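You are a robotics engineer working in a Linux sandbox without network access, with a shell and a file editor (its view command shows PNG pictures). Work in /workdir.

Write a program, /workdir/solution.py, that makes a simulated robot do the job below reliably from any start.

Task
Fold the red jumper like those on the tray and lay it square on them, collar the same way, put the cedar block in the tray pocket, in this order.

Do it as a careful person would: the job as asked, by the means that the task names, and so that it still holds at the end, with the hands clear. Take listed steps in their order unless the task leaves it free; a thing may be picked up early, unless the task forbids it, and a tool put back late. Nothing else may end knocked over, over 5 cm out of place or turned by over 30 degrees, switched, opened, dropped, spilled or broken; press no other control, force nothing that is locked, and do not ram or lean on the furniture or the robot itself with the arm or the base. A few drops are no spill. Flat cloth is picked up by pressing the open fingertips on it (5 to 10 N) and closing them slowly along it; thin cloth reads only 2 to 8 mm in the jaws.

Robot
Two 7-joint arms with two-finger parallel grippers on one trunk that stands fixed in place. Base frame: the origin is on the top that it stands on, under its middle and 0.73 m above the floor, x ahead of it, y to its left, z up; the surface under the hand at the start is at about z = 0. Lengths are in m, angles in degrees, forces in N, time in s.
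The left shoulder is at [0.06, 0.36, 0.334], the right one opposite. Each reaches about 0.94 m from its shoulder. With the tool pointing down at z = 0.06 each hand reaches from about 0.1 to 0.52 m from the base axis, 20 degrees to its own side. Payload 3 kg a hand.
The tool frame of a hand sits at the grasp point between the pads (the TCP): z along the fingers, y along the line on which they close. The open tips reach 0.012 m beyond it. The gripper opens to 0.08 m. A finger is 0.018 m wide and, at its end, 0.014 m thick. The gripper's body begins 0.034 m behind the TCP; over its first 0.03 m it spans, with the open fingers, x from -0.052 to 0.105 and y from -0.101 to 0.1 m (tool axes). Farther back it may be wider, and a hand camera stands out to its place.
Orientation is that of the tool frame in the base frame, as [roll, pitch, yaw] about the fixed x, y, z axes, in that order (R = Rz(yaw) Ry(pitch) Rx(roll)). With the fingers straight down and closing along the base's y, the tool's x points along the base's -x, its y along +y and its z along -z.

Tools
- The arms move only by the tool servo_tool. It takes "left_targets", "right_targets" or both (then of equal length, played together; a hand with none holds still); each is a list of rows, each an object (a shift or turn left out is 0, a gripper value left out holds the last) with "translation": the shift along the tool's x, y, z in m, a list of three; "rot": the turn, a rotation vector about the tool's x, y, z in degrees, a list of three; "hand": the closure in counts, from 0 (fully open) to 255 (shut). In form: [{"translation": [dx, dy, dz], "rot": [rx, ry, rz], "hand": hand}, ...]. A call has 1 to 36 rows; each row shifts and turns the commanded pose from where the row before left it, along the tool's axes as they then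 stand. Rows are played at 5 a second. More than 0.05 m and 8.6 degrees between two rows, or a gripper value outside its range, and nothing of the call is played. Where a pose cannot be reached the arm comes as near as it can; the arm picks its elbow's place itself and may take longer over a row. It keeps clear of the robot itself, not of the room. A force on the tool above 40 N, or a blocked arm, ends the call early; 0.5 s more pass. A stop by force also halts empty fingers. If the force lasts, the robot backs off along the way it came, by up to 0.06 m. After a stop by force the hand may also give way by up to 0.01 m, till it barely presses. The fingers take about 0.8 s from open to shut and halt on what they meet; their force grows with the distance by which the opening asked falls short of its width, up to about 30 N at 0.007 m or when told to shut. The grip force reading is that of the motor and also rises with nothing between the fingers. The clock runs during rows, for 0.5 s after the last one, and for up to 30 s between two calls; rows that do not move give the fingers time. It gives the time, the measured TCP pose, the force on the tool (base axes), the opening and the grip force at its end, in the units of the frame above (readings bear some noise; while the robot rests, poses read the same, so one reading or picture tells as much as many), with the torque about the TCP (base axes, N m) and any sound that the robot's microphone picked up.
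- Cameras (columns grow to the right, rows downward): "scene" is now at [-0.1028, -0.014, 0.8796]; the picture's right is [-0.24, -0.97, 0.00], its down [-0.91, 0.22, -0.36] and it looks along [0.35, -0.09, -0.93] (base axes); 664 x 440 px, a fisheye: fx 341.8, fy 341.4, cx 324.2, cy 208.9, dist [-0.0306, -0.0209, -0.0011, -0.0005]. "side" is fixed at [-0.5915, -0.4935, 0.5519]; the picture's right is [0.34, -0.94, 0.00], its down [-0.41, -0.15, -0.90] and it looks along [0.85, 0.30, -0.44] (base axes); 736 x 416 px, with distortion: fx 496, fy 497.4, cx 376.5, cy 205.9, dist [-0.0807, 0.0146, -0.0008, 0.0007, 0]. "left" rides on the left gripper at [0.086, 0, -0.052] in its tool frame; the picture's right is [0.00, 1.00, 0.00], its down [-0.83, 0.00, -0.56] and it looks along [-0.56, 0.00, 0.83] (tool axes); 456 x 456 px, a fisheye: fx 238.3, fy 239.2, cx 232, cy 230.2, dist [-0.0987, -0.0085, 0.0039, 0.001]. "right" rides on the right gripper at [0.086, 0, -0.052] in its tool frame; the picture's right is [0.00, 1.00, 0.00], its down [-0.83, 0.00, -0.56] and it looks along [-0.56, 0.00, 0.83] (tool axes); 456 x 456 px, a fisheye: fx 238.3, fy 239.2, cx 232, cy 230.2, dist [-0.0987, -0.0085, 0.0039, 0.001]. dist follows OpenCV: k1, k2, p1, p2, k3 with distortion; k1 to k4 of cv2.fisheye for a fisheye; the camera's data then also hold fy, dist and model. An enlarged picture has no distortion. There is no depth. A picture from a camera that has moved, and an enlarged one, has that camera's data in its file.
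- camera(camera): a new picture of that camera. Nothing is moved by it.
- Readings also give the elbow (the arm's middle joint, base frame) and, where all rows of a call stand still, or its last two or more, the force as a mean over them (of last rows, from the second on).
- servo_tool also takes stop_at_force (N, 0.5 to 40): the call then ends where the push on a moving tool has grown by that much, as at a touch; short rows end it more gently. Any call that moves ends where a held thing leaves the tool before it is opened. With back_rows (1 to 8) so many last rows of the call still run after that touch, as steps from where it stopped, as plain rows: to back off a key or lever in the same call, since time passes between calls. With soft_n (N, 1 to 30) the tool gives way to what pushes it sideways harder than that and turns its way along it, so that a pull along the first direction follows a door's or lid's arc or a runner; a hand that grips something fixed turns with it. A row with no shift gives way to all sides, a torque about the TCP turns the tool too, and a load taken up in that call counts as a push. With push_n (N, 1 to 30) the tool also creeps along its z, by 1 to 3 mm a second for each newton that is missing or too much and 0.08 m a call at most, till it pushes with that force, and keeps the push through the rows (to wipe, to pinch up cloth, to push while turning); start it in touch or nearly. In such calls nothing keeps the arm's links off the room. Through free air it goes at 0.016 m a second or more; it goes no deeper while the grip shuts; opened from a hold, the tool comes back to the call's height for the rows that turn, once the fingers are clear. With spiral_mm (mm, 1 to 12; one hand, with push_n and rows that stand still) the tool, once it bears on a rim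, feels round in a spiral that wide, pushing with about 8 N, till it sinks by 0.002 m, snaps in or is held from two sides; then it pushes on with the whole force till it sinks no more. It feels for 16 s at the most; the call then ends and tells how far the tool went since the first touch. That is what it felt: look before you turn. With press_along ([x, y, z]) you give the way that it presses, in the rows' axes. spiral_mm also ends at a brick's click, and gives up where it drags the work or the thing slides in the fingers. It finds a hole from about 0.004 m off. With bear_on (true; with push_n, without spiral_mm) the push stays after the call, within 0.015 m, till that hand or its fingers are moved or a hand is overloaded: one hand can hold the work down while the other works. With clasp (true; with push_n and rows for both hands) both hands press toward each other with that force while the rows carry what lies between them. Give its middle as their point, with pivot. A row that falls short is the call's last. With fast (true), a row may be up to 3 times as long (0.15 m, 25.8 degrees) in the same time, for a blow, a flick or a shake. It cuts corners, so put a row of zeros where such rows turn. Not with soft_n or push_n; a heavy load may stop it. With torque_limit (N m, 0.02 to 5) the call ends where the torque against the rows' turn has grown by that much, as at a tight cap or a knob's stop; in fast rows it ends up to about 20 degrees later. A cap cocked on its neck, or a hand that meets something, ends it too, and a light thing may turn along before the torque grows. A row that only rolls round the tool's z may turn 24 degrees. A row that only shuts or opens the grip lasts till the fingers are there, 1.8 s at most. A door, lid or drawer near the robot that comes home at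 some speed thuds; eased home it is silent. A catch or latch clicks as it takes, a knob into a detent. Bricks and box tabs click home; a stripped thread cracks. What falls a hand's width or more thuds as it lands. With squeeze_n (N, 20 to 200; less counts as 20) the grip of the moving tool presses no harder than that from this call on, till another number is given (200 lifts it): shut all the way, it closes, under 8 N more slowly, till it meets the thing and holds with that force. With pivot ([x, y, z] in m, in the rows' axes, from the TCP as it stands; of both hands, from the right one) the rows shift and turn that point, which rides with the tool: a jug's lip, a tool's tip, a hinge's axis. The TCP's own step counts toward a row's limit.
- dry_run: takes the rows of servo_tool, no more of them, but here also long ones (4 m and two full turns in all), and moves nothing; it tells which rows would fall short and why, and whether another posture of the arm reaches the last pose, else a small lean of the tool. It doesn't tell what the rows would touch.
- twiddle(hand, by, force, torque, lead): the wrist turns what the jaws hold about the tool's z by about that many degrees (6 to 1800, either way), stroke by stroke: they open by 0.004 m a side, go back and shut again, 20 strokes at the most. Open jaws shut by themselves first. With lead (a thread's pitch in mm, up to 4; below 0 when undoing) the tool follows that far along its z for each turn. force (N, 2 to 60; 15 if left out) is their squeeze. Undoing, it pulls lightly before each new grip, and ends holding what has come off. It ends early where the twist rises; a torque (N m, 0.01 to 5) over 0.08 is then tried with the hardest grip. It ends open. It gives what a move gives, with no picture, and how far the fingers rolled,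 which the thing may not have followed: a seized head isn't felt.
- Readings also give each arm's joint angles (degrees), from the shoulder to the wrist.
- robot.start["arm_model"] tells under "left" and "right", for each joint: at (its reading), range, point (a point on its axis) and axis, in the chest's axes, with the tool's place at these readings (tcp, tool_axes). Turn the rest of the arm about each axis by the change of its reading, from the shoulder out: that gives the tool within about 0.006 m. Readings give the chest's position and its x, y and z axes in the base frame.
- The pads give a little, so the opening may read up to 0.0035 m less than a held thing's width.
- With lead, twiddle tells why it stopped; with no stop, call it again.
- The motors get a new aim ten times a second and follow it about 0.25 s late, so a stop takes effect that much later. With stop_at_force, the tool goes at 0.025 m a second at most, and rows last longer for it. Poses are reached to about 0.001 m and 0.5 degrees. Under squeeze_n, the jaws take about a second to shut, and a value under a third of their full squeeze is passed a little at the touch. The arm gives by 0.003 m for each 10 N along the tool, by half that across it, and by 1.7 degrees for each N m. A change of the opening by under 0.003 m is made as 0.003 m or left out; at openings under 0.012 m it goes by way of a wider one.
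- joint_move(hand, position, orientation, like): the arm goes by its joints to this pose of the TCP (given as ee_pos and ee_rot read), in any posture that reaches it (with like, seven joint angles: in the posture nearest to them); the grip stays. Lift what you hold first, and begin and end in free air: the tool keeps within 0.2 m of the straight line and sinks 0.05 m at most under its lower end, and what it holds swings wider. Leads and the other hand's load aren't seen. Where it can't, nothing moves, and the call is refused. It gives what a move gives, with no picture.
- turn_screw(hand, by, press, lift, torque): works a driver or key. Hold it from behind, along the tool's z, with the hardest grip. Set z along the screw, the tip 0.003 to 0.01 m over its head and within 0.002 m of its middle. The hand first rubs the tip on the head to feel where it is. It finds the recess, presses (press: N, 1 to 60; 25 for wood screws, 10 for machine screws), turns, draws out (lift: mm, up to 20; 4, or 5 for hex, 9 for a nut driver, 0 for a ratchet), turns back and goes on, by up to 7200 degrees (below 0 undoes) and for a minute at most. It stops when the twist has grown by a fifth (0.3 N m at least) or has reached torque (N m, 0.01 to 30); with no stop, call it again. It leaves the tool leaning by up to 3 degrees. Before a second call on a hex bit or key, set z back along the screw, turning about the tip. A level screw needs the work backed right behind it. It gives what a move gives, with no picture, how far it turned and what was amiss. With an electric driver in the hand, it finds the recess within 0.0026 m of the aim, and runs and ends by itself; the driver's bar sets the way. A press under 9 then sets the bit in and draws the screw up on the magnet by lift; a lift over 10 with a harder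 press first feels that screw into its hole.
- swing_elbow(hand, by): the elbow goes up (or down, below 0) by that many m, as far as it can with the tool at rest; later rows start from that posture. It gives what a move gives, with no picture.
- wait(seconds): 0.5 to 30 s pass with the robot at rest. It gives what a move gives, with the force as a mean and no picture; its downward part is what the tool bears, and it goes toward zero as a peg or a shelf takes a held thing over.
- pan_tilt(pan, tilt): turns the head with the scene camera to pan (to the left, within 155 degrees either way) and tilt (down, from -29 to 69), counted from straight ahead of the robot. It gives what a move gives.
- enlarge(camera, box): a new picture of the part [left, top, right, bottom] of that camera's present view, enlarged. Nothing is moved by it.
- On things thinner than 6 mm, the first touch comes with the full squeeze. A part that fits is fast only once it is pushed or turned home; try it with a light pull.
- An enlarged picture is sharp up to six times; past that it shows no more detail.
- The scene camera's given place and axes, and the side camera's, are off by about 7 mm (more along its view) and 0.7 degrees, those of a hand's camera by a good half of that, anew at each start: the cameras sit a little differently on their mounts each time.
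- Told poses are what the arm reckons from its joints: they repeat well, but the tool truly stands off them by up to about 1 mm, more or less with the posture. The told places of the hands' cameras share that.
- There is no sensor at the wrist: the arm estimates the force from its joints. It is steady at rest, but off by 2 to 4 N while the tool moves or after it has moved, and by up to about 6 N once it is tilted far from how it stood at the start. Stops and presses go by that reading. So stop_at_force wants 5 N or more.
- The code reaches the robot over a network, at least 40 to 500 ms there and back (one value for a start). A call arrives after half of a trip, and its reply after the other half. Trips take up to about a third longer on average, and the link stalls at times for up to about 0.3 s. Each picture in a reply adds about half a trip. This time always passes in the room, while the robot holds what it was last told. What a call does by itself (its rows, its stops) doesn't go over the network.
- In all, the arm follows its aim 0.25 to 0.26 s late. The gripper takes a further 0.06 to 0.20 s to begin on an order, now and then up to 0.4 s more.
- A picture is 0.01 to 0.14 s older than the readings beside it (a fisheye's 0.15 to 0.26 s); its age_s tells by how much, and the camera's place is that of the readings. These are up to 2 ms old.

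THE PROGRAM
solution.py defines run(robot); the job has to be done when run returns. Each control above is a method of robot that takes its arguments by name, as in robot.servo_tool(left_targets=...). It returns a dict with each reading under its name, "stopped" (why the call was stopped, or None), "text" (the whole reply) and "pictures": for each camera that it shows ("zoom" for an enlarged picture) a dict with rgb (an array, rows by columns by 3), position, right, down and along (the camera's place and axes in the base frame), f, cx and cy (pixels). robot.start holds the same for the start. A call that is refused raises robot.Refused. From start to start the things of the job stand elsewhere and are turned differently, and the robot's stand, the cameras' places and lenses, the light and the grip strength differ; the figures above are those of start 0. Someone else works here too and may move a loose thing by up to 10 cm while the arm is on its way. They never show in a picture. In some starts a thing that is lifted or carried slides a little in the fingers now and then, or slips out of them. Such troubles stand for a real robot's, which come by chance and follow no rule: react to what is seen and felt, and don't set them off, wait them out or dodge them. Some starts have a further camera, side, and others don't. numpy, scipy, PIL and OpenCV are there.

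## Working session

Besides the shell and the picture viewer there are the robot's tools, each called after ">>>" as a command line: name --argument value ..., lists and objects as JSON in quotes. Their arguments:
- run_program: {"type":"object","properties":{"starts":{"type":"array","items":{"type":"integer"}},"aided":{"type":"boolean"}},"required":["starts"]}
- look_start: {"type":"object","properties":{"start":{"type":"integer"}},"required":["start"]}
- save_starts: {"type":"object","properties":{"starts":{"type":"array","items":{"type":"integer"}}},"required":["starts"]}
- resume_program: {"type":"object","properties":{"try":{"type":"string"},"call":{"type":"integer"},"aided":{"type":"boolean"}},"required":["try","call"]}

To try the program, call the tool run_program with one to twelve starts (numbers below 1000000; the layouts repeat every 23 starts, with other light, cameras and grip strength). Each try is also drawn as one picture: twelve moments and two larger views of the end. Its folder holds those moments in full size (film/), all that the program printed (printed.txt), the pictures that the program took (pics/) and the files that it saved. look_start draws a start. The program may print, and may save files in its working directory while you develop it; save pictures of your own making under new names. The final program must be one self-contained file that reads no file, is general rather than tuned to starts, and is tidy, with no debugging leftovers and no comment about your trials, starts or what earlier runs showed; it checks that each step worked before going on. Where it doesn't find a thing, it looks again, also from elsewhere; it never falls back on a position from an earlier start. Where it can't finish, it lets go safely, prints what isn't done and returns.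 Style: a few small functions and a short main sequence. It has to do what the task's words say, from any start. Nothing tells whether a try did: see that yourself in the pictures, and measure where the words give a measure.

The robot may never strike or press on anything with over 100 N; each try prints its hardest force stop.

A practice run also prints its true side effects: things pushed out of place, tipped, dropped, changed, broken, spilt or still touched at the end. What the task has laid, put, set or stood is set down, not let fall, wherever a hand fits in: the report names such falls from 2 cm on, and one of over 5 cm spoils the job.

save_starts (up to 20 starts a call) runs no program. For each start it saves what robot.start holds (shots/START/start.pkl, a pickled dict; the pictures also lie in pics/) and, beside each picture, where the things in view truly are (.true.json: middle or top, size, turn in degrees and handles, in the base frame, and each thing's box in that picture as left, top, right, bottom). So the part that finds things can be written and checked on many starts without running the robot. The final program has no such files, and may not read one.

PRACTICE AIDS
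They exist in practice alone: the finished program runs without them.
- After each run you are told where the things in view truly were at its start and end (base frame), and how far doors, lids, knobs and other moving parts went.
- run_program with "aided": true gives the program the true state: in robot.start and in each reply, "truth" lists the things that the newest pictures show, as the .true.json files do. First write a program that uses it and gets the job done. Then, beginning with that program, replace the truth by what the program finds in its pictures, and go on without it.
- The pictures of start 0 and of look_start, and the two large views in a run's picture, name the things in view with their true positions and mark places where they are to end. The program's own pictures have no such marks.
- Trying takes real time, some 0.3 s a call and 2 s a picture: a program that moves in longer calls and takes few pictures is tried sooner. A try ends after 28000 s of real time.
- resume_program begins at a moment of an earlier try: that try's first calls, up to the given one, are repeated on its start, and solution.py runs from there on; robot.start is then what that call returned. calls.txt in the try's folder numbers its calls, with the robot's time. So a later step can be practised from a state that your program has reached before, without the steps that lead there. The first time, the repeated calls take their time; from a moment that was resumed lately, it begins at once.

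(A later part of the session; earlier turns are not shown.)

View /workdir/tmp/m.png

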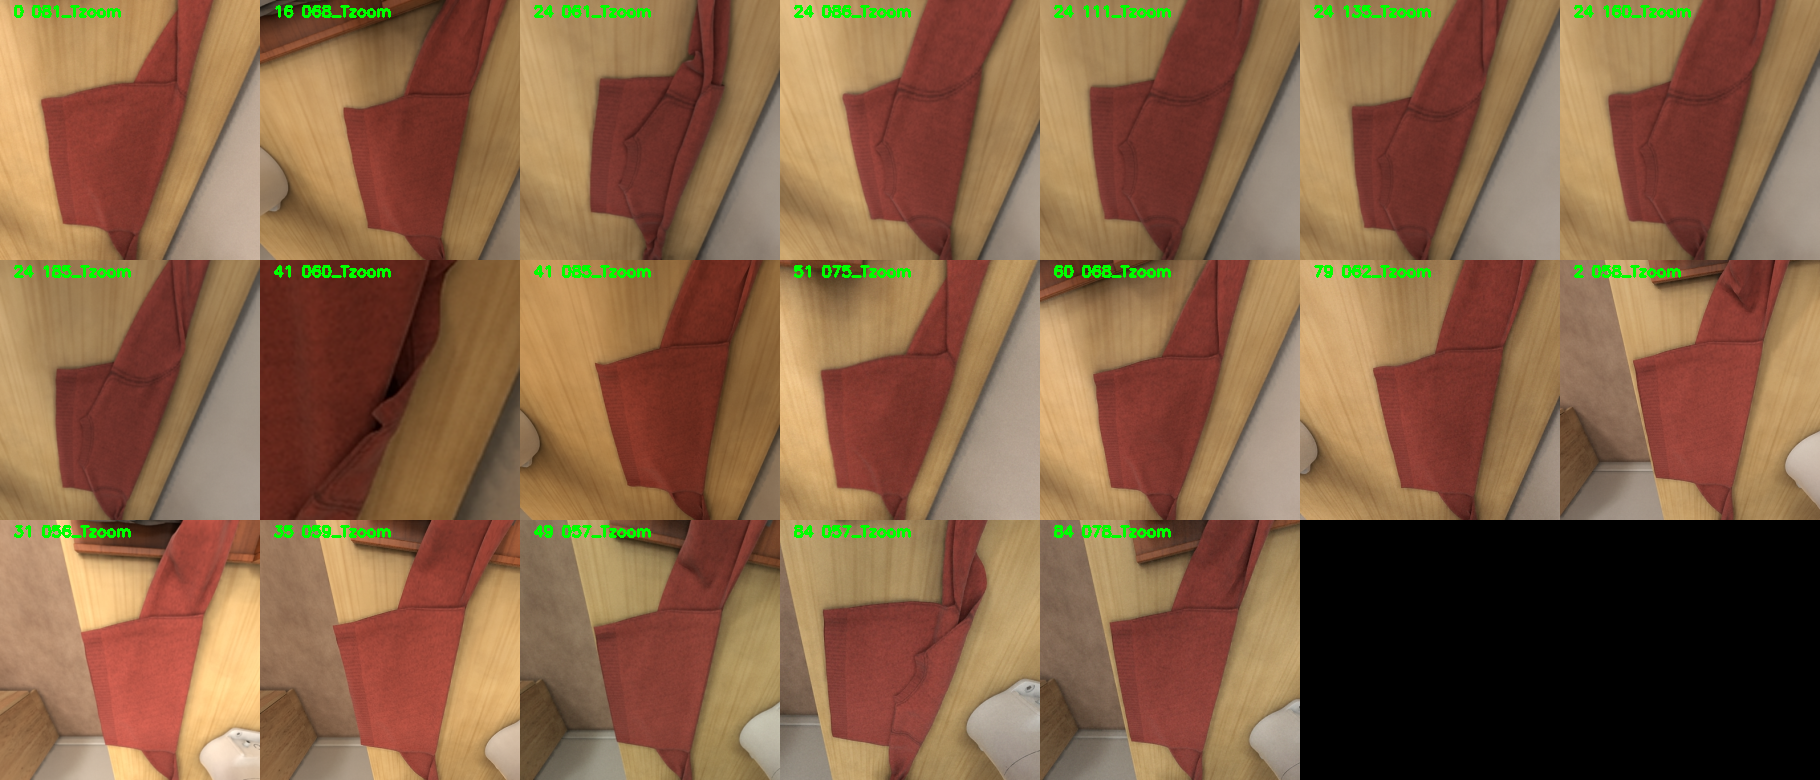

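```bash
cd /workdir; cat fin/a_arms.py
```

```text
"""Fold the red jumper, lay it on the pile in the tray, then put the cedar block in the tray's pocket.

The jumper is hung up by one cuff, stretched between both and laid down doubled, front outward. Its hem is brought
level with the collar, the sleeves are folded over it, and the bundle is turned over onto the pile by its collar end.
All places are in the base frame, mirrored so that the jumper and the "near" arm are at positive y.
"""
import time, pickle, os, traceback  #dbg
from contextlib import suppress

import cv2
import numpy as np
from scipy import ndimage
from scipy.spatial.transform import Rotation as Rot
np.set_printoptions(suppress=True)  #dbg
START = int(os.getcwd().split('start')[-1].split('_')[0]) if 'start' in os.getcwd() else 0  #dbg
K = START // 23  #dbg
def log(*a):  #dbg
    with open('log.txt', 'a') as f: print(*[np.round(x, 3) if isinstance(x, (float, np.ndarray, np.floating)) else x for x in a], file=f)  #dbg

NEAR, FAR = HANDS = ("near", "far")
SIDE = {NEAR: 1, FAR: -1}
HOME = {NEAR: np.array([0.36, 0.64, 0.24, 0, 0, 0]), FAR: np.array([0.4, -0.28, 0.24, 70, 0, 0])}
AWAY = {NEAR: HOME[NEAR], FAR: np.array([0.28, -0.66, 0.3, 0, 0, 0])}
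UP = np.array([0, 0, 1.0, 0, 0, 0])
TOOL_DOWN = np.diag([-1.0, 1.0, -1.0])
CAMERA_AT = np.array([0.086, 0.0, -0.052])
PALM = np.array([[x, y, -0.034] for x in (-0.035, 0.035) for y in (-0.105, -0.05, 0.05, 0.105)] + [[-0.052, 0, -0.034], [0.11, 0, -0.036]])
WRIST_BACK, WRIST_ASIDE, UPPER_ARM, FOREARM = 0.207, 0.088, 0.3266, 0.3928
EASY_REACH, FULL_REACH, ELBOW_BACK = (0.25, 0.69), (0.21, 0.71), 1.88
BASE_CLEAR, WALL_CLEAR = 0.195, 0.075

BLOCK, BLOCK_GRIP = np.array([0.07, 0.032]), 0.02
TRAY_WIDTH, TRAY_LENGTH, POCKET_IN, POCKET_FLOOR, POCKET_RIM = 0.23, 0.32, 0.039, 0.006, 0.03
PILE_TOP, PILE_WIDEST = 0.057, 0.042
HANG_HEIGHT = 0.78

CELL = 0.002
GRID = np.mgrid[-0.2:0.8:CELL, -1:1:CELL].transpose(1, 2, 0)


class Trouble(Exception):
    """A step didn't come out as it should."""


def expect(condition, otherwise):
    if not condition:
        raise Trouble(otherwise)


def other(hand):
    return FAR if hand == NEAR else NEAR


def unit(v):
    return np.asarray(v, float) / (np.linalg.norm(v, axis=-1, keepdims=True) + 1e-12)


def heading(v):
    return np.degrees(np.arctan2(v[1], v[0]))


def toward(angle):
    return np.array([np.cos(np.radians(angle)), np.sin(np.radians(angle))])


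def wrap(angle):
    return (angle + 180) % 360 - 180


def counts(width):
    return int(round(255 * (1 - width / 0.08)))


def pose(xy, z, yaw, lean=(0, 0)):
    """x, y, z, the yaw that the hand's camera faces, and the lean of the fingertips in x and y."""
    return np.array([xy[0], xy[1], z, yaw, lean[0], lean[1]], float)


def rotation(p):
    lean = Rot.from_rotvec([p[5], -p[4], 0], degrees=True)
    return (lean * Rot.from_euler("z", p[3], degrees=True)).as_matrix() @ TOOL_DOWN


def palm(p, leans):
    """The corners of the gripper's body at this pose, for each of the leans."""
    tilts = Rot.from_rotvec(leans @ [[0, -1, 0], [1, 0, 0]], degrees=True).as_matrix()
    return p[:3] + (tilts @ rotation(pose(p, 0, p[3])) @ PALM.T).transpose(0, 2, 1)


def view(xy, height, yaw, lean=20):
    """The pose that puts a hand's camera over this place, with the fingers out of its way."""
    p = pose(xy, height, yaw, -lean * toward(yaw))
    p[:3] -= rotation(p) @ CAMERA_AT
    return p


class Arms:
    """The robot's two arms and their cameras."""

    def __init__(self, robot):
        self.robot, self.now = robot, robot.start
        self.wall, self.ground, self.reach = 0.6, lambda xy: 0.0, EASY_REACH
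        self.shut, self.free = dict.fromkeys(HANDS, False), dict(HOME)
        self.n = 0  #dbg
        self.face(1)

    def face(self, side):
        """Call the left arm (1) or the right arm (-1) the near one."""
        self.mirror = np.array([1.0, side, 1.0])
        self.name = dict(zip(HANDS[::side], ("left", "right")))
        feet = {h: self.robot.start["arm_model"][self.name[h]]["point"][0] for h in HANDS}
        self.shoulder = {h: (np.array([*feet[h][:2], 0]) + self.now["chest position"]) * self.mirror for h in HANDS}
        self.aim = dict(HOME)
        self.aim = {h: self.measured(h) for h in HANDS}

    def call(self, name, **arguments):
        t = time.time()  #dbg
        self.n += 1  #dbg
        try:
            reply = getattr(self.robot, name)(**arguments)
        except self.robot.Refused as refusal:
            log(f"[{self.n}] {name} REFUSED {refusal}")  #dbg
            raise Trouble(str(refusal))
        if "left_ee_pos" in reply:
            self.now = reply
        extra = [l for l in reply['text'].split('\n') if l.split(':')[0] not in self.robot.start and not any(k in l for k in ('joints allow', 'mean force', 'so far', 'stopped in'))] if name not in ('camera', 'enlarge') else ''  #dbg
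        if name not in ('camera', 'enlarge'): log(f"[{self.n}] {name} real {time.time()-t:.0f} sim {reply.get('time')} {str(reply.get('stopped') or '')[:110]} {str(extra or '')[:260]}")  #dbg
        return reply

    def show(self, h):  #dbg
        r, n = self.now, self.name[h]  #dbg
        log('   ', h, self.at(h), self.aim[h][3:].round(), 'F', r[n+'_force'], 'w', str(r[n+'_gripper_width']), 'q', np.round(r[n+'_joint angles']).astype(int).tolist(), 'elb', np.round(self.mirror * r[n+'_elbow'], 2), 'ELBOWBACK' * (r[n+'_elbow'][0] < -0.07))  #dbg
#dbg
    def truth(self, name='red jumper'):  #dbg
        for x in self.now.get('truth') or []:  #dbg
            if x['name'] == name: return {k: np.array(v) * self.mirror if k in ('centre', 'top', 'own_corners', 'neck', 'corners') else v * self.mirror[1] if k == 'yaw' else v for k, v in x.items()}  #dbg
#dbg
    def tr(self):  #dbg
        t = self.truth()  #dbg
        if t: log('    T', *[np.round(t[k], 3).tolist() for k in ('own_corners', 'neck', 'lies_open', 'top_z')])  #dbg
#dbg
    def shot(self, tag, point=None, half=0.25, camera='scene'):  #dbg
        camera = self.name.get(camera, camera)  #dbg
        if camera not in self.robot.start['pictures']: return  #dbg
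        if point is None:  #dbg
            pic = self.call('camera', camera=camera)['pictures'][camera]  #dbg
        else:  #dbg
            pic = self.seen[camera]; u, v = project(pic, point); h = pic['f'] * half / np.linalg.norm(np.array(point) - pic['position']); H, W = pic['rgb'].shape[:2]  #dbg
            pic = self.call('enlarge', camera=camera, box=[int(x) for x in (max(u - h, 0), max(v - h, 0), min(u + h, W), min(v + h, H))])['pictures']['zoom']  #dbg
        pic = self.keep(pic, tag)  #dbg
        if point is None: self.seen[camera] = pic  #dbg
#dbg
    seen = {}  #dbg
    def keep(self, pic, tag):  #dbg
        pic = {**pic, **{k: np.array(pic[k]) * self.mirror for k in ("position", "right", "down", "along")}}  #dbg
        pic['truth'] = self.truth(); pic['all'] = {x['name']: self.truth(x['name']) for x in self.now.get('truth') or []}  #dbg
        pickle.dump(pic, open(f'{self.n:03d}_{tag}.pkl', 'wb'))  #dbg
        return pic  #dbg
#dbg
    tag = 'pic'  #dbg
    def snap(self, hand):
        pic = self.call("camera", camera=self.name[hand])["pictures"][self.name[hand]]
        self.seen[self.name[hand]] = self.keep(pic, self.tag); self.tr()  #dbg
        return {**pic, **{k: np.array(pic[k]) * self.mirror for k in ("position", "right", "down", "along")}}

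    def at(self, hand):
        return self.mirror * self.now[self.name[hand] + "_ee_pos"]

    def mirrored(self, axes):
        return axes * np.outer(self.mirror, self.mirror)

    def axes(self, hand):
        return self.mirrored(Rot.from_euler("xyz", self.now[self.name[hand] + "_ee_rot"], degrees=True).as_matrix())

    def width(self, hand):
        return self.now[self.name[hand] + "_gripper_width"]

    def has_cloth(self, hand):
        return 0.001 < self.width(hand) < 0.02

    def measured(self, hand):
        axes = self.axes(hand)
        lean = np.degrees(np.arccos(np.clip(-axes[2, 2], -1, 1))) * unit(axes[:2, 2])
        upright = rotation(pose((0, 0), 0, 0, lean)).T @ axes
        yaw = self.aim[hand][3] + wrap(-heading(upright[:, 0]) - self.aim[hand][3])
        return pose(self.at(hand), self.at(hand)[2], yaw, lean)

    def outward(self, hand, xy):
        return unit(np.asarray(xy)[:2] - self.shoulder[hand][:2])

    def inside(self, xy):
        """That place, or the nearest one that is clear of the arms' bases and the wall."""
        return np.array([np.clip(xy[0], BASE_CLEAR, self.wall - WALL_CLEAR), xy[1]])

    def strain(self, hand, p, leans):
        """For each lean, by how much the arm is folded, stretched, tipped back or out toward the wall too far."""
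        size = np.radians(np.linalg.norm(leans, axis=1, keepdims=True))
        tips = np.hstack([np.sin(size) * unit(leans), -np.cos(size)])
        back = np.r_[-self.outward(hand, p), 0]
        wrist = p[:3] - WRIST_BACK * tips + WRIST_ASIDE * unit(back - (tips @ back)[:, None] * tips)
        reach = np.linalg.norm(wrist - self.shoulder[hand], axis=1)
        rise = np.arcsin((wrist[:, 2] - self.shoulder[hand][2]) / reach)
        rise += np.arccos(np.clip((UPPER_ARM ** 2 + reach ** 2 - FOREARM ** 2) / (2 * UPPER_ARM * reach), -1, 1))
        front = np.maximum(palm(p, leans)[..., 0].max(1), p[0] - 0.26 * tips[:, 0] + 0.06)
        return np.max([self.reach[0] - reach, reach - self.reach[1], 0.2 * (rise - ELBOW_BACK), front - self.wall, 0 * reach], axis=0)

    def eased(self, hand, p):
        """The pose, leant toward or away from the shoulder just enough to be in easy reach."""
        more = np.arange(-60, 65, 0.5)
        leans = p[4:] + more[:, None] * self.outward(hand, p)
        return np.r_[p[:4], leans[np.argmin(np.abs(more) + 1e4 * self.strain(hand, p, leans))]]

    def clear(self, hand, p, leans, margin):
        """For each lean, whether the pose is in easy reach with the gripper's body this far above tray and pile."""
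        corners = palm(p, leans)
        return (self.strain(hand, p, leans) < 0.002) & (corners[..., 2] > self.ground(corners[..., :2]) + margin).all(1)

    def stance(self, hand, xy, z, yaw, flips=(0, 180, -180)):
        """A pose in reach and clear of the tray, with level fingertips that close as nearly across this yaw as can be."""
        for turn in sorted(range(-90, 91, 5), key=abs):
            for flip in flips:
                p = pose(xy, z, yaw + turn + flip)
                if -200 < SIDE[hand] * (p[3] - heading(self.outward(hand, xy))) < 110:
                    leans = np.array(sorted(range(-35, 16), key=abs))[:, None] * toward(p[3])
                    good = self.clear(hand, p, leans, 0.012)
                    if good.any():
                        return np.r_[p[:4], leans[np.argmax(good)]]
        raise Trouble(f"the {self.name[hand]} hand can't reach {np.round(xy * self.mirror[:2], 2)}")

    def go(self, hand, p):
        """Take an empty hand through free air to a pose, elbow up; near the wall it keeps to straight lines."""
        def inboard(q):
            return self.eased(hand, pose((self.wall - 0.2, q[1]), max(q[2], 0.2), q[3]) if q[0] > self.wall - 0.17 else q)
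        if np.allclose(self.aim[hand][:4], p[:4], atol=0.01):
            return
        if self.aim[hand][0] > self.wall - 0.17:
            self.move({hand: [inboard(self.aim[hand])]})
        via = inboard(p)
        ends = [self.aim[hand][:2] - self.shoulder[hand][:2], via[:2] - self.shoulder[hand][:2]]
        arc = np.linspace(*np.linalg.norm(ends, axis=1)) * toward(np.linspace(*map(heading, ends)))[0]
        if self.shoulder[hand][0] + arc.max() > self.wall - 0.16:
            self.move({hand: [via]})
        swing, reach = heading(self.outward(hand, via)), np.linalg.norm(via[:2] - self.shoulder[hand][:2])
        like = [-SIDE[hand] * swing, 90 * (reach - 0.2 - via[2]), 0, 120, 0, 55, SIDE[hand] * (via[3] - swing)]
        turn = Rot.from_matrix(self.mirrored(rotation(via))).as_euler("xyz", degrees=True)
        try:
            self.call("joint_move", hand=self.name[hand], position=(via[:3] * self.mirror).tolist(),
                      orientation=turn.tolist(), like=[float(v) for v in like])
        except Trouble:
            return self.move({hand: [p]})
        self.aim[hand] = via
        self.show(hand)  #dbg
        self.check([hand])
        if p[0] > via[0]:
            self.move({hand: [p]})

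    def check(self, hands):
        short = max(np.linalg.norm(self.at(h) - self.aim[h][:3]) for h in hands)
        if self.now["stopped"] or short > 0.01:
            self.aim.update({h: self.measured(h) for h in hands})
            log('SHORT', short)  #dbg
            expect(short < 0.04, self.now["stopped"] or "a hand fell short")

    def path(self, ways, speed):
        """Way points of each hand, turned into poses a fifth of a second apart."""
        start, steps = {h: self.measured(h) for h in ways}, {h: [] for h in ways}
        for ends in zip(*[zip([start[h]] + w[:-1], w) for h, w in ways.items()]):
            legs = np.array([[self.eased(h, p) for p in np.linspace(a, b, 25)] for h, (a, b) in zip(ways, ends)])
            legs[:, 0] = [([start[h]] + steps[h])[-1] for h in ways]
            gaps = np.diff(legs, axis=1)
            cost = np.maximum(np.linalg.norm(gaps[..., :3], axis=2) * 5 / speed, np.linalg.norm(gaps[..., 3:], axis=2) / 7.5)
            clock = np.r_[0, np.cumsum(cost.max(0) + 1e-6)]
            ticks = np.linspace(0, clock[-1], int(np.ceil(clock[-1])) + 1)[1:]
            for h, leg in zip(ways, legs):
                steps[h] += list(np.array([np.interp(ticks, clock, c) for c in leg.T]).T)
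        return {h: [*s[:-1], 0.4 * ([start[h]] + s)[-2] + 0.6 * s[-1], s[-1]] for h, s in steps.items()}

    def rows(self, hand, poses):
        here, axes, rows = self.at(hand), self.axes(hand), []
        for p in poses:
            then = rotation(p)
            rows.append({"translation": (axes.T @ (p[:3] - here) * self.mirror).tolist(),
                         "rot": Rot.from_matrix(self.mirrored(axes.T @ then)).as_rotvec(degrees=True).tolist()})
            here, axes = p[:3], then
        return rows

    def reaches(self, hand, way):
        steps = self.path({hand: way}, 0.23)[hand]
        rows = self.rows(hand, steps[::-(len(steps) // 36 + 1)][::-1])
        return "every row is in reach" in self.call("dry_run", **{self.name[hand] + "_targets": rows})["text"]

    def play(self, rows, **options):
        """Play the rows, and tell whether they ran to their end."""
        self.shut.update({h: row["hand"] == 255 for h in rows for row in rows[h] if "hand" in row})
        for first in range(0, max(map(len, rows.values())), 36):
            self.call("servo_tool", **{self.name[h] + "_targets": r[first:first + 36] for h, r in rows.items()}, **options)
            if self.now["stopped"]:
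                break
        for h in rows: self.show(h)  #dbg
        return not self.now["stopped"]

    def move(self, ways, speed=0.23, opening=None, rest=0):
        """Take the hands through their way points together."""
        steps = self.path(ways, speed)
        rows = {h: self.rows(h, s + s[-1:] * rest) for h, s in steps.items()}
        for h in ways:
            self.aim[h] = steps[h][-1]
            if opening is not None:
                rows[h][0]["hand"] = counts(opening)
        self.play(rows)
        self.check(ways)
        for h in ways:
            self.mind_elbow(h)

    def together(self, *pairs, **options):
        self.move({h: [pair[h] for pair in pairs] for h in HANDS}, **options)

    def feel(self, ends, speed=0.025):
        """Move slowly till the hands meet resistance, and tell whether they came all the way."""
        free = self.play({h: self.rows(h, s) for h, s in self.path({h: [p] for h, p in ends.items()}, speed).items()}, stop_at_force=7)
        self.aim.update({h: self.measured(h) for h in ends})
        return free

    def mind_elbow(self, hand):
        """Bring the elbow back up if it has drifted sideways."""
        ahead = self.outward(hand, self.at(hand) - WRIST_BACK * self.axes(hand)[:, 2])
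        elbow = self.mirror * self.now[self.name[hand] + "_elbow"] - self.shoulder[hand]
        if abs(ahead[0] * elbow[1] - ahead[1] * elbow[0]) > 0.11 and self.reach == EASY_REACH:
            with suppress(Trouble):
                self.call("swing_elbow", hand=self.name[hand], by=0.25)
            self.show(hand)  #dbg

    def fingers(self, hands, width):
        self.play({h: [{"hand": counts(width)}] for h in hands})

    def let_go(self, hands, width=0.03, rise=0.09):
        self.fingers(hands, width)
        self.move({h: [self.aim[h] + rise * UP] for h in hands})

    def put_down(self):
        """Set whatever the hands hold down on a free place, and draw them back."""
        for hand in (FAR, NEAR):
            with suppress(Trouble):
                if self.shut[hand] and self.width(hand) > (0.001 if hand == NEAR else 0.02):
                    here = self.aim[hand]
                    low = pose(self.free[hand], BLOCK_GRIP, here[3], here[4:])
                    self.move({hand: [here + max(0.2 - here[2], 0) * UP, low + 0.18 * UP, low + 0.04 * UP]})
                    self.feel({hand: low})
            with suppress(Trouble):
                self.fingers([hand], min(self.width(hand) + 0.03, 0.08))
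                if self.aim[hand][2] < 0.18:
                    here = self.aim[hand]
                    self.move({hand: [here + 0.05 * UP, pose(self.inside(here + 0.1 * (here[0] < 0.15)), 0.22, here[3])]})
```

```bash
cd /workdir; cat fin/b_see.py
```

```text
class Frame:
    """Axes on the table: v runs along, u runs across toward the near arm's side."""

    def __init__(self, origin, along):
        self.origin, self.along = np.array(origin), unit(along)
        self.side = self.along[::-1] * (-1, 1) * np.sign(self.along[0])
        self.turn = heading(self.side) - 90

    def at(self, u, v):
        return self.origin + u * self.side + v * self.along

    def of(self, points):
        return (points - self.origin) @ np.array([self.side, self.along]).T


def project(pic, points):
    """Where points show in a fisheye picture."""
    x, y, z = [(np.asarray(points) - pic["position"]) @ pic[axis] for axis in ("right", "down", "along")]
    r = np.hypot(x, y) + 1e-12
    angle = np.arctan2(r, z)
    spread = np.where(angle < 1.3, angle * np.polyval(np.r_[pic["dist"][3::-1], 1], angle ** 2), 100) / r if pic.get('model') == 'fisheye' else np.where(angle < 1.3, np.tan(angle), 100) / r  #dbg
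    if False:  #dbg
      \spread = np.where(angle < 1.3, angle * np.polyval(np.r_[pic["dist"][3::-1], 1], angle ** 2), 100) / r
    return np.stack([pic["cx"] + pic["f"] * x * spread, pic["cy"] + pic.get("fy", pic["f"]) * y * spread], -1)


def largest(mask):
    n, labels, stats, _ = cv2.connectedComponentsWithStats(ndimage.binary_opening(mask, np.ones((3, 3))).astype(np.uint8))
    return labels == 1 + np.argmax(stats[1:, 4]) if n > 1 else labels > 0


def span(values):
    expect(len(values) > 10, "too little of it is seen")
    return np.percentile(values, [0.5, 99.5])


class Sight:
    """A picture as it would look from straight above the height z, sorted by colour against the table's wood."""

    def __init__(self, pic, z=0.003):
        pixels = project(pic, np.dstack([GRID, np.full(GRID.shape[:2], z)])).astype(np.float32)
        rgb = cv2.remap(pic["rgb"], pixels[..., 0], pixels[..., 1], cv2.INTER_LINEAR)
        self.rgb = rgb  #dbg
        seen = rgb.max(-1) > 12
        r, g, b = np.log(cv2.GaussianBlur(rgb.astype(np.float32), (0, 0), 0.8) + 4).transpose(2, 0, 1)
        self.distance = np.linalg.norm(GRID - pic["position"][:2], axis=-1)
        sample = seen & (g - b > 0.25) & (r - g > 0.05) & (r - g < g - b) & (self.distance < 0.4)
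        expect(sample.any(), "the table isn't in view")
        red, yellow, light = [c - np.median(c[sample]) for c in (r - g, g - b, g)]
        self.light, warm = light, red - 0.3 * yellow + 0.13 * np.minimum(light, 0)
        self.warm, self.yellow = warm, yellow  #dbg
        self.cedar = seen & (warm > 0.045) & (warm < 0.185) & (yellow > -0.22)
        self.wood = seen & (np.abs(red) < 0.2) & (yellow > -0.15) & (light > -0.45)
        self.grey = seen & (red < 0) & (yellow < -0.17)
        self.red = seen & (red - yellow > 0.42) & (red > 0.25) & (yellow < -0.08)
        self.brown = seen & (red > 0.17) & (light < -0.25) & ~self.red


class Cloth:
    """The red jumper's outline at the height z."""

    def __init__(self, pic, z=0.003):
        sight = Sight(pic, z)
        self.pic, self.light = pic, sight.light
        self.mask = ndimage.binary_fill_holes(largest(ndimage.binary_closing(sight.red, np.ones((3, 3)))))
        self.points = GRID[self.mask]
        expect(len(self.points) * CELL ** 2 > 0.003, "the red jumper isn't in view")

    def tip(self):
        """A place on the narrow end that sticks out most from the heap, and the heading from it into the cloth."""
        depth = cv2.distanceTransform(self.mask.astype(np.uint8), cv2.DIST_L2, 5)
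        full = cv2.GaussianBlur(self.mask.astype(np.float32), (0, 0), 0.015 / CELL)[self.mask]
        tip = self.points[np.argmax(np.linalg.norm(self.points - GRID[depth > 0.9 * depth.max()].mean(0), axis=1) - 0.1 * full)]
        inward = unit(self.points[np.linalg.norm(self.points - tip, axis=1) < 0.04].mean(0) - tip)
        return tip + 0.008 * inward, heading(inward)

    def cuff(self, way):
        """The middle of the end that reaches farthest that way, and the heading from it along the sleeve."""
        reach = self.points @ way
        gap = np.linalg.norm(self.points - self.points[reach > reach.max() - 0.002].mean(0), axis=1)
        expect(gap.max() > 0.11, "no sleeve is in view")
        inward = unit(self.points[(gap > 0.06) & (gap < 0.11)].mean(0) - self.points[gap < 0.06].mean(0))
        depth = self.points[gap < 0.08] @ inward
        return self.points[gap < 0.08][depth < depth.min() + 0.03].mean(0), heading(inward)

    def body(self, f):
        """The frame on the middle of the fold, the doubled body's length at either side and its width at the far end."""
        for _ in range(2):
            u, v = f.of(self.points).T
            folds, tops = np.array([span(v[np.abs(u - at) < 0.015]) for at in (-0.06, 0.06)]).T
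            sides = span(u[(v > tops.mean() - 0.035) & (np.abs(u) < 0.19)])
            f = Frame(f.at(sides.mean(), folds.mean()), f.along - f.side * (folds[1] - folds[0]) / 0.12)
        return f, tops - folds, np.ptp(sides)

    def creases(self, f, half, length):
        """How dark the darkest lines are in this part of the cloth."""
        u, v = np.moveaxis(f.of(GRID), -1, 0)
        lines = cv2.GaussianBlur(self.light, (0, 0), 3) - cv2.GaussianBlur(self.light, (0, 0), 0.7)
        return np.percentile(lines[(np.abs(u) < half) & (v > 0.02) & (v < length)], 98)


def oblongs(mask):
    """The middle, the two sides (the longer first) and the heading of each patch that is a rectangle."""
    labels, _ = ndimage.label(ndimage.binary_opening(mask, np.ones((5, 5))))
    for label, part in enumerate(ndimage.find_objects(labels), 1):
        points = GRID[part][ndimage.binary_fill_holes(labels[part] == label)]
        middle, size, angle = cv2.minAreaRect(points.astype(np.float32))
        if len(points) * CELL ** 2 > 0.75 * np.prod(np.add(size, CELL)):
            yield middle, np.sort(size)[::-1], angle + 90 * (size[0] < size[1])


def find_block(pic, table):
    """The pose at which the cedar block is gripped, with its heading as the yaw: on the table, tray or pile."""
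    for floor, level, darkest in ((0, 0.011, -1.0), (POCKET_FLOOR, 0.02, -0.5), (table.top, 0.02, -0.5)):
        sight = Sight(pic, floor + level)
        fits = [(np.abs(size - BLOCK - 0.005).max(), *middle, angle)
                for middle, size, angle in oblongs(sight.cedar & (sight.light > darkest) & (sight.distance < 0.42) & (GRID[..., 0] < table.edge))
                if (np.abs(size - BLOCK - 0.009) < 0.016).all() and table.on_pile(middle) == (floor == table.top)]
        log('block', floor, np.array(sorted(fits)[:2]))  #dbg
        if fits:
            return pose(min(fits)[1:3], floor + BLOCK_GRIP, min(fits)[3])
    raise Trouble("the cedar block isn't in view")


def find_tray(pic):
    """The frame in the middle of the tray's pocket, whose v runs toward the pile."""
    points = GRID[largest(Sight(pic, POCKET_RIM).brown)]
    expect(len(points) * CELL ** 2 > 0.012, "the tray isn't in view")
    middle, size, angle = cv2.minAreaRect(points.astype(np.float32))
    along = toward(angle + 90 * (abs(size[0] - TRAY_WIDTH) < abs(size[1] - TRAY_WIDTH)))
    f = Frame(middle, along * np.sign((middle - points.mean(0)) @ along))
    u, v = f.of(points).T
    sides = span(u[v < span(v)[0] + 0.06])
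    expect(abs(np.ptp(sides) - TRAY_WIDTH) < 0.025, "the tray's pocket isn't in full view")
    return Frame(f.at(sides.mean(), span(v)[0] + POCKET_IN), f.along)


class Table:
    """The table's far edge, the tray and the pile on it."""

    def __init__(self, pic):
        self.tray, sight = find_tray(pic), Sight(pic, PILE_WIDEST)
        self.edge = span(GRID[largest(Sight(pic).wood).sum(1) > 0.1 / CELL, 0, 0])[1]
        top = largest(sight.grey & (np.abs(self.tray.of(GRID) - (0, 0.17)) < (0.11, 0.125)).all(-1))
        uv = self.tray.of(GRID[top])
        spans = np.array([span(c) for c in uv.T])
        self.spot, self.size = spans.mean(1), np.ptp(spans, axis=1) + 0.008
        expect(self.size.min() > 0.14, "the pile isn't in view")
        self.neckline = min((-1, 1), key=lambda end: sight.light[top][(np.abs(uv - self.spot - (0, 0.045 * end)) < 0.03).all(1)].mean())
        side = np.array([self.tray.at(TRAY_WIDTH / 2, v - POCKET_IN) for v in np.linspace(0, TRAY_LENGTH, 9)])
        self.rim = side[side[:, 0] >= min(0.22, side[:, 0].max()), 1].max()
        self.ahead, self.top = np.sign(self.pile().along[0]), PILE_TOP
        x = min(self.edge - 0.055, 0.38)
        side = np.array([self.tray.at(-TRAY_WIDTH / 2, v - POCKET_IN) for v in np.linspace(0, TRAY_LENGTH, 9)])
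        self.park = np.array([x, max(side[np.argmin(np.abs(side[:, 0] - x)), 1] - 0.12, -0.35)])

    def pile(self):
        """The frame in the middle of the pile, whose v runs toward the collar."""
        return Frame(self.tray.at(*self.spot), self.tray.along * self.neckline)

    def on_pile(self, xy, margin=0.0):
        return (np.abs(self.pile().of(xy)) < self.size / 2 + margin).all(-1)

    def in_pocket(self, xy):
        return (np.abs(self.tray.of(xy)) < (0.085, 0.022)).all()

    def ground(self, xy):
        on_tray = (np.abs(self.tray.of(xy) - (0, TRAY_LENGTH / 2 - POCKET_IN)) < np.array([TRAY_WIDTH, TRAY_LENGTH]) / 2 + 0.01).all(-1)
        return np.where(self.on_pile(xy, 0.01), self.top, POCKET_RIM * on_tray)


def search(b, hand, xy, find, height=0.42, yaw=None):
    """Look down at a place, and from round about it if need be, till find() makes sense of a picture."""
    b.go(other(hand), HOME[other(hand)])
    for left, shift in zip((3, 2, 1, 0), ((0, 0), (0.08, 0.05), (0, -0.2), (0, 0.2))):
        b.go(hand, view(np.add(xy, shift), height, 90 * (hand == FAR) if yaw is None else yaw))
        try:
            return find(b.snap(hand))
        except Trouble:
            log('NOT FOUND', traceback.format_exc()[-200:])  #dbg
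            if not left:
                raise
```

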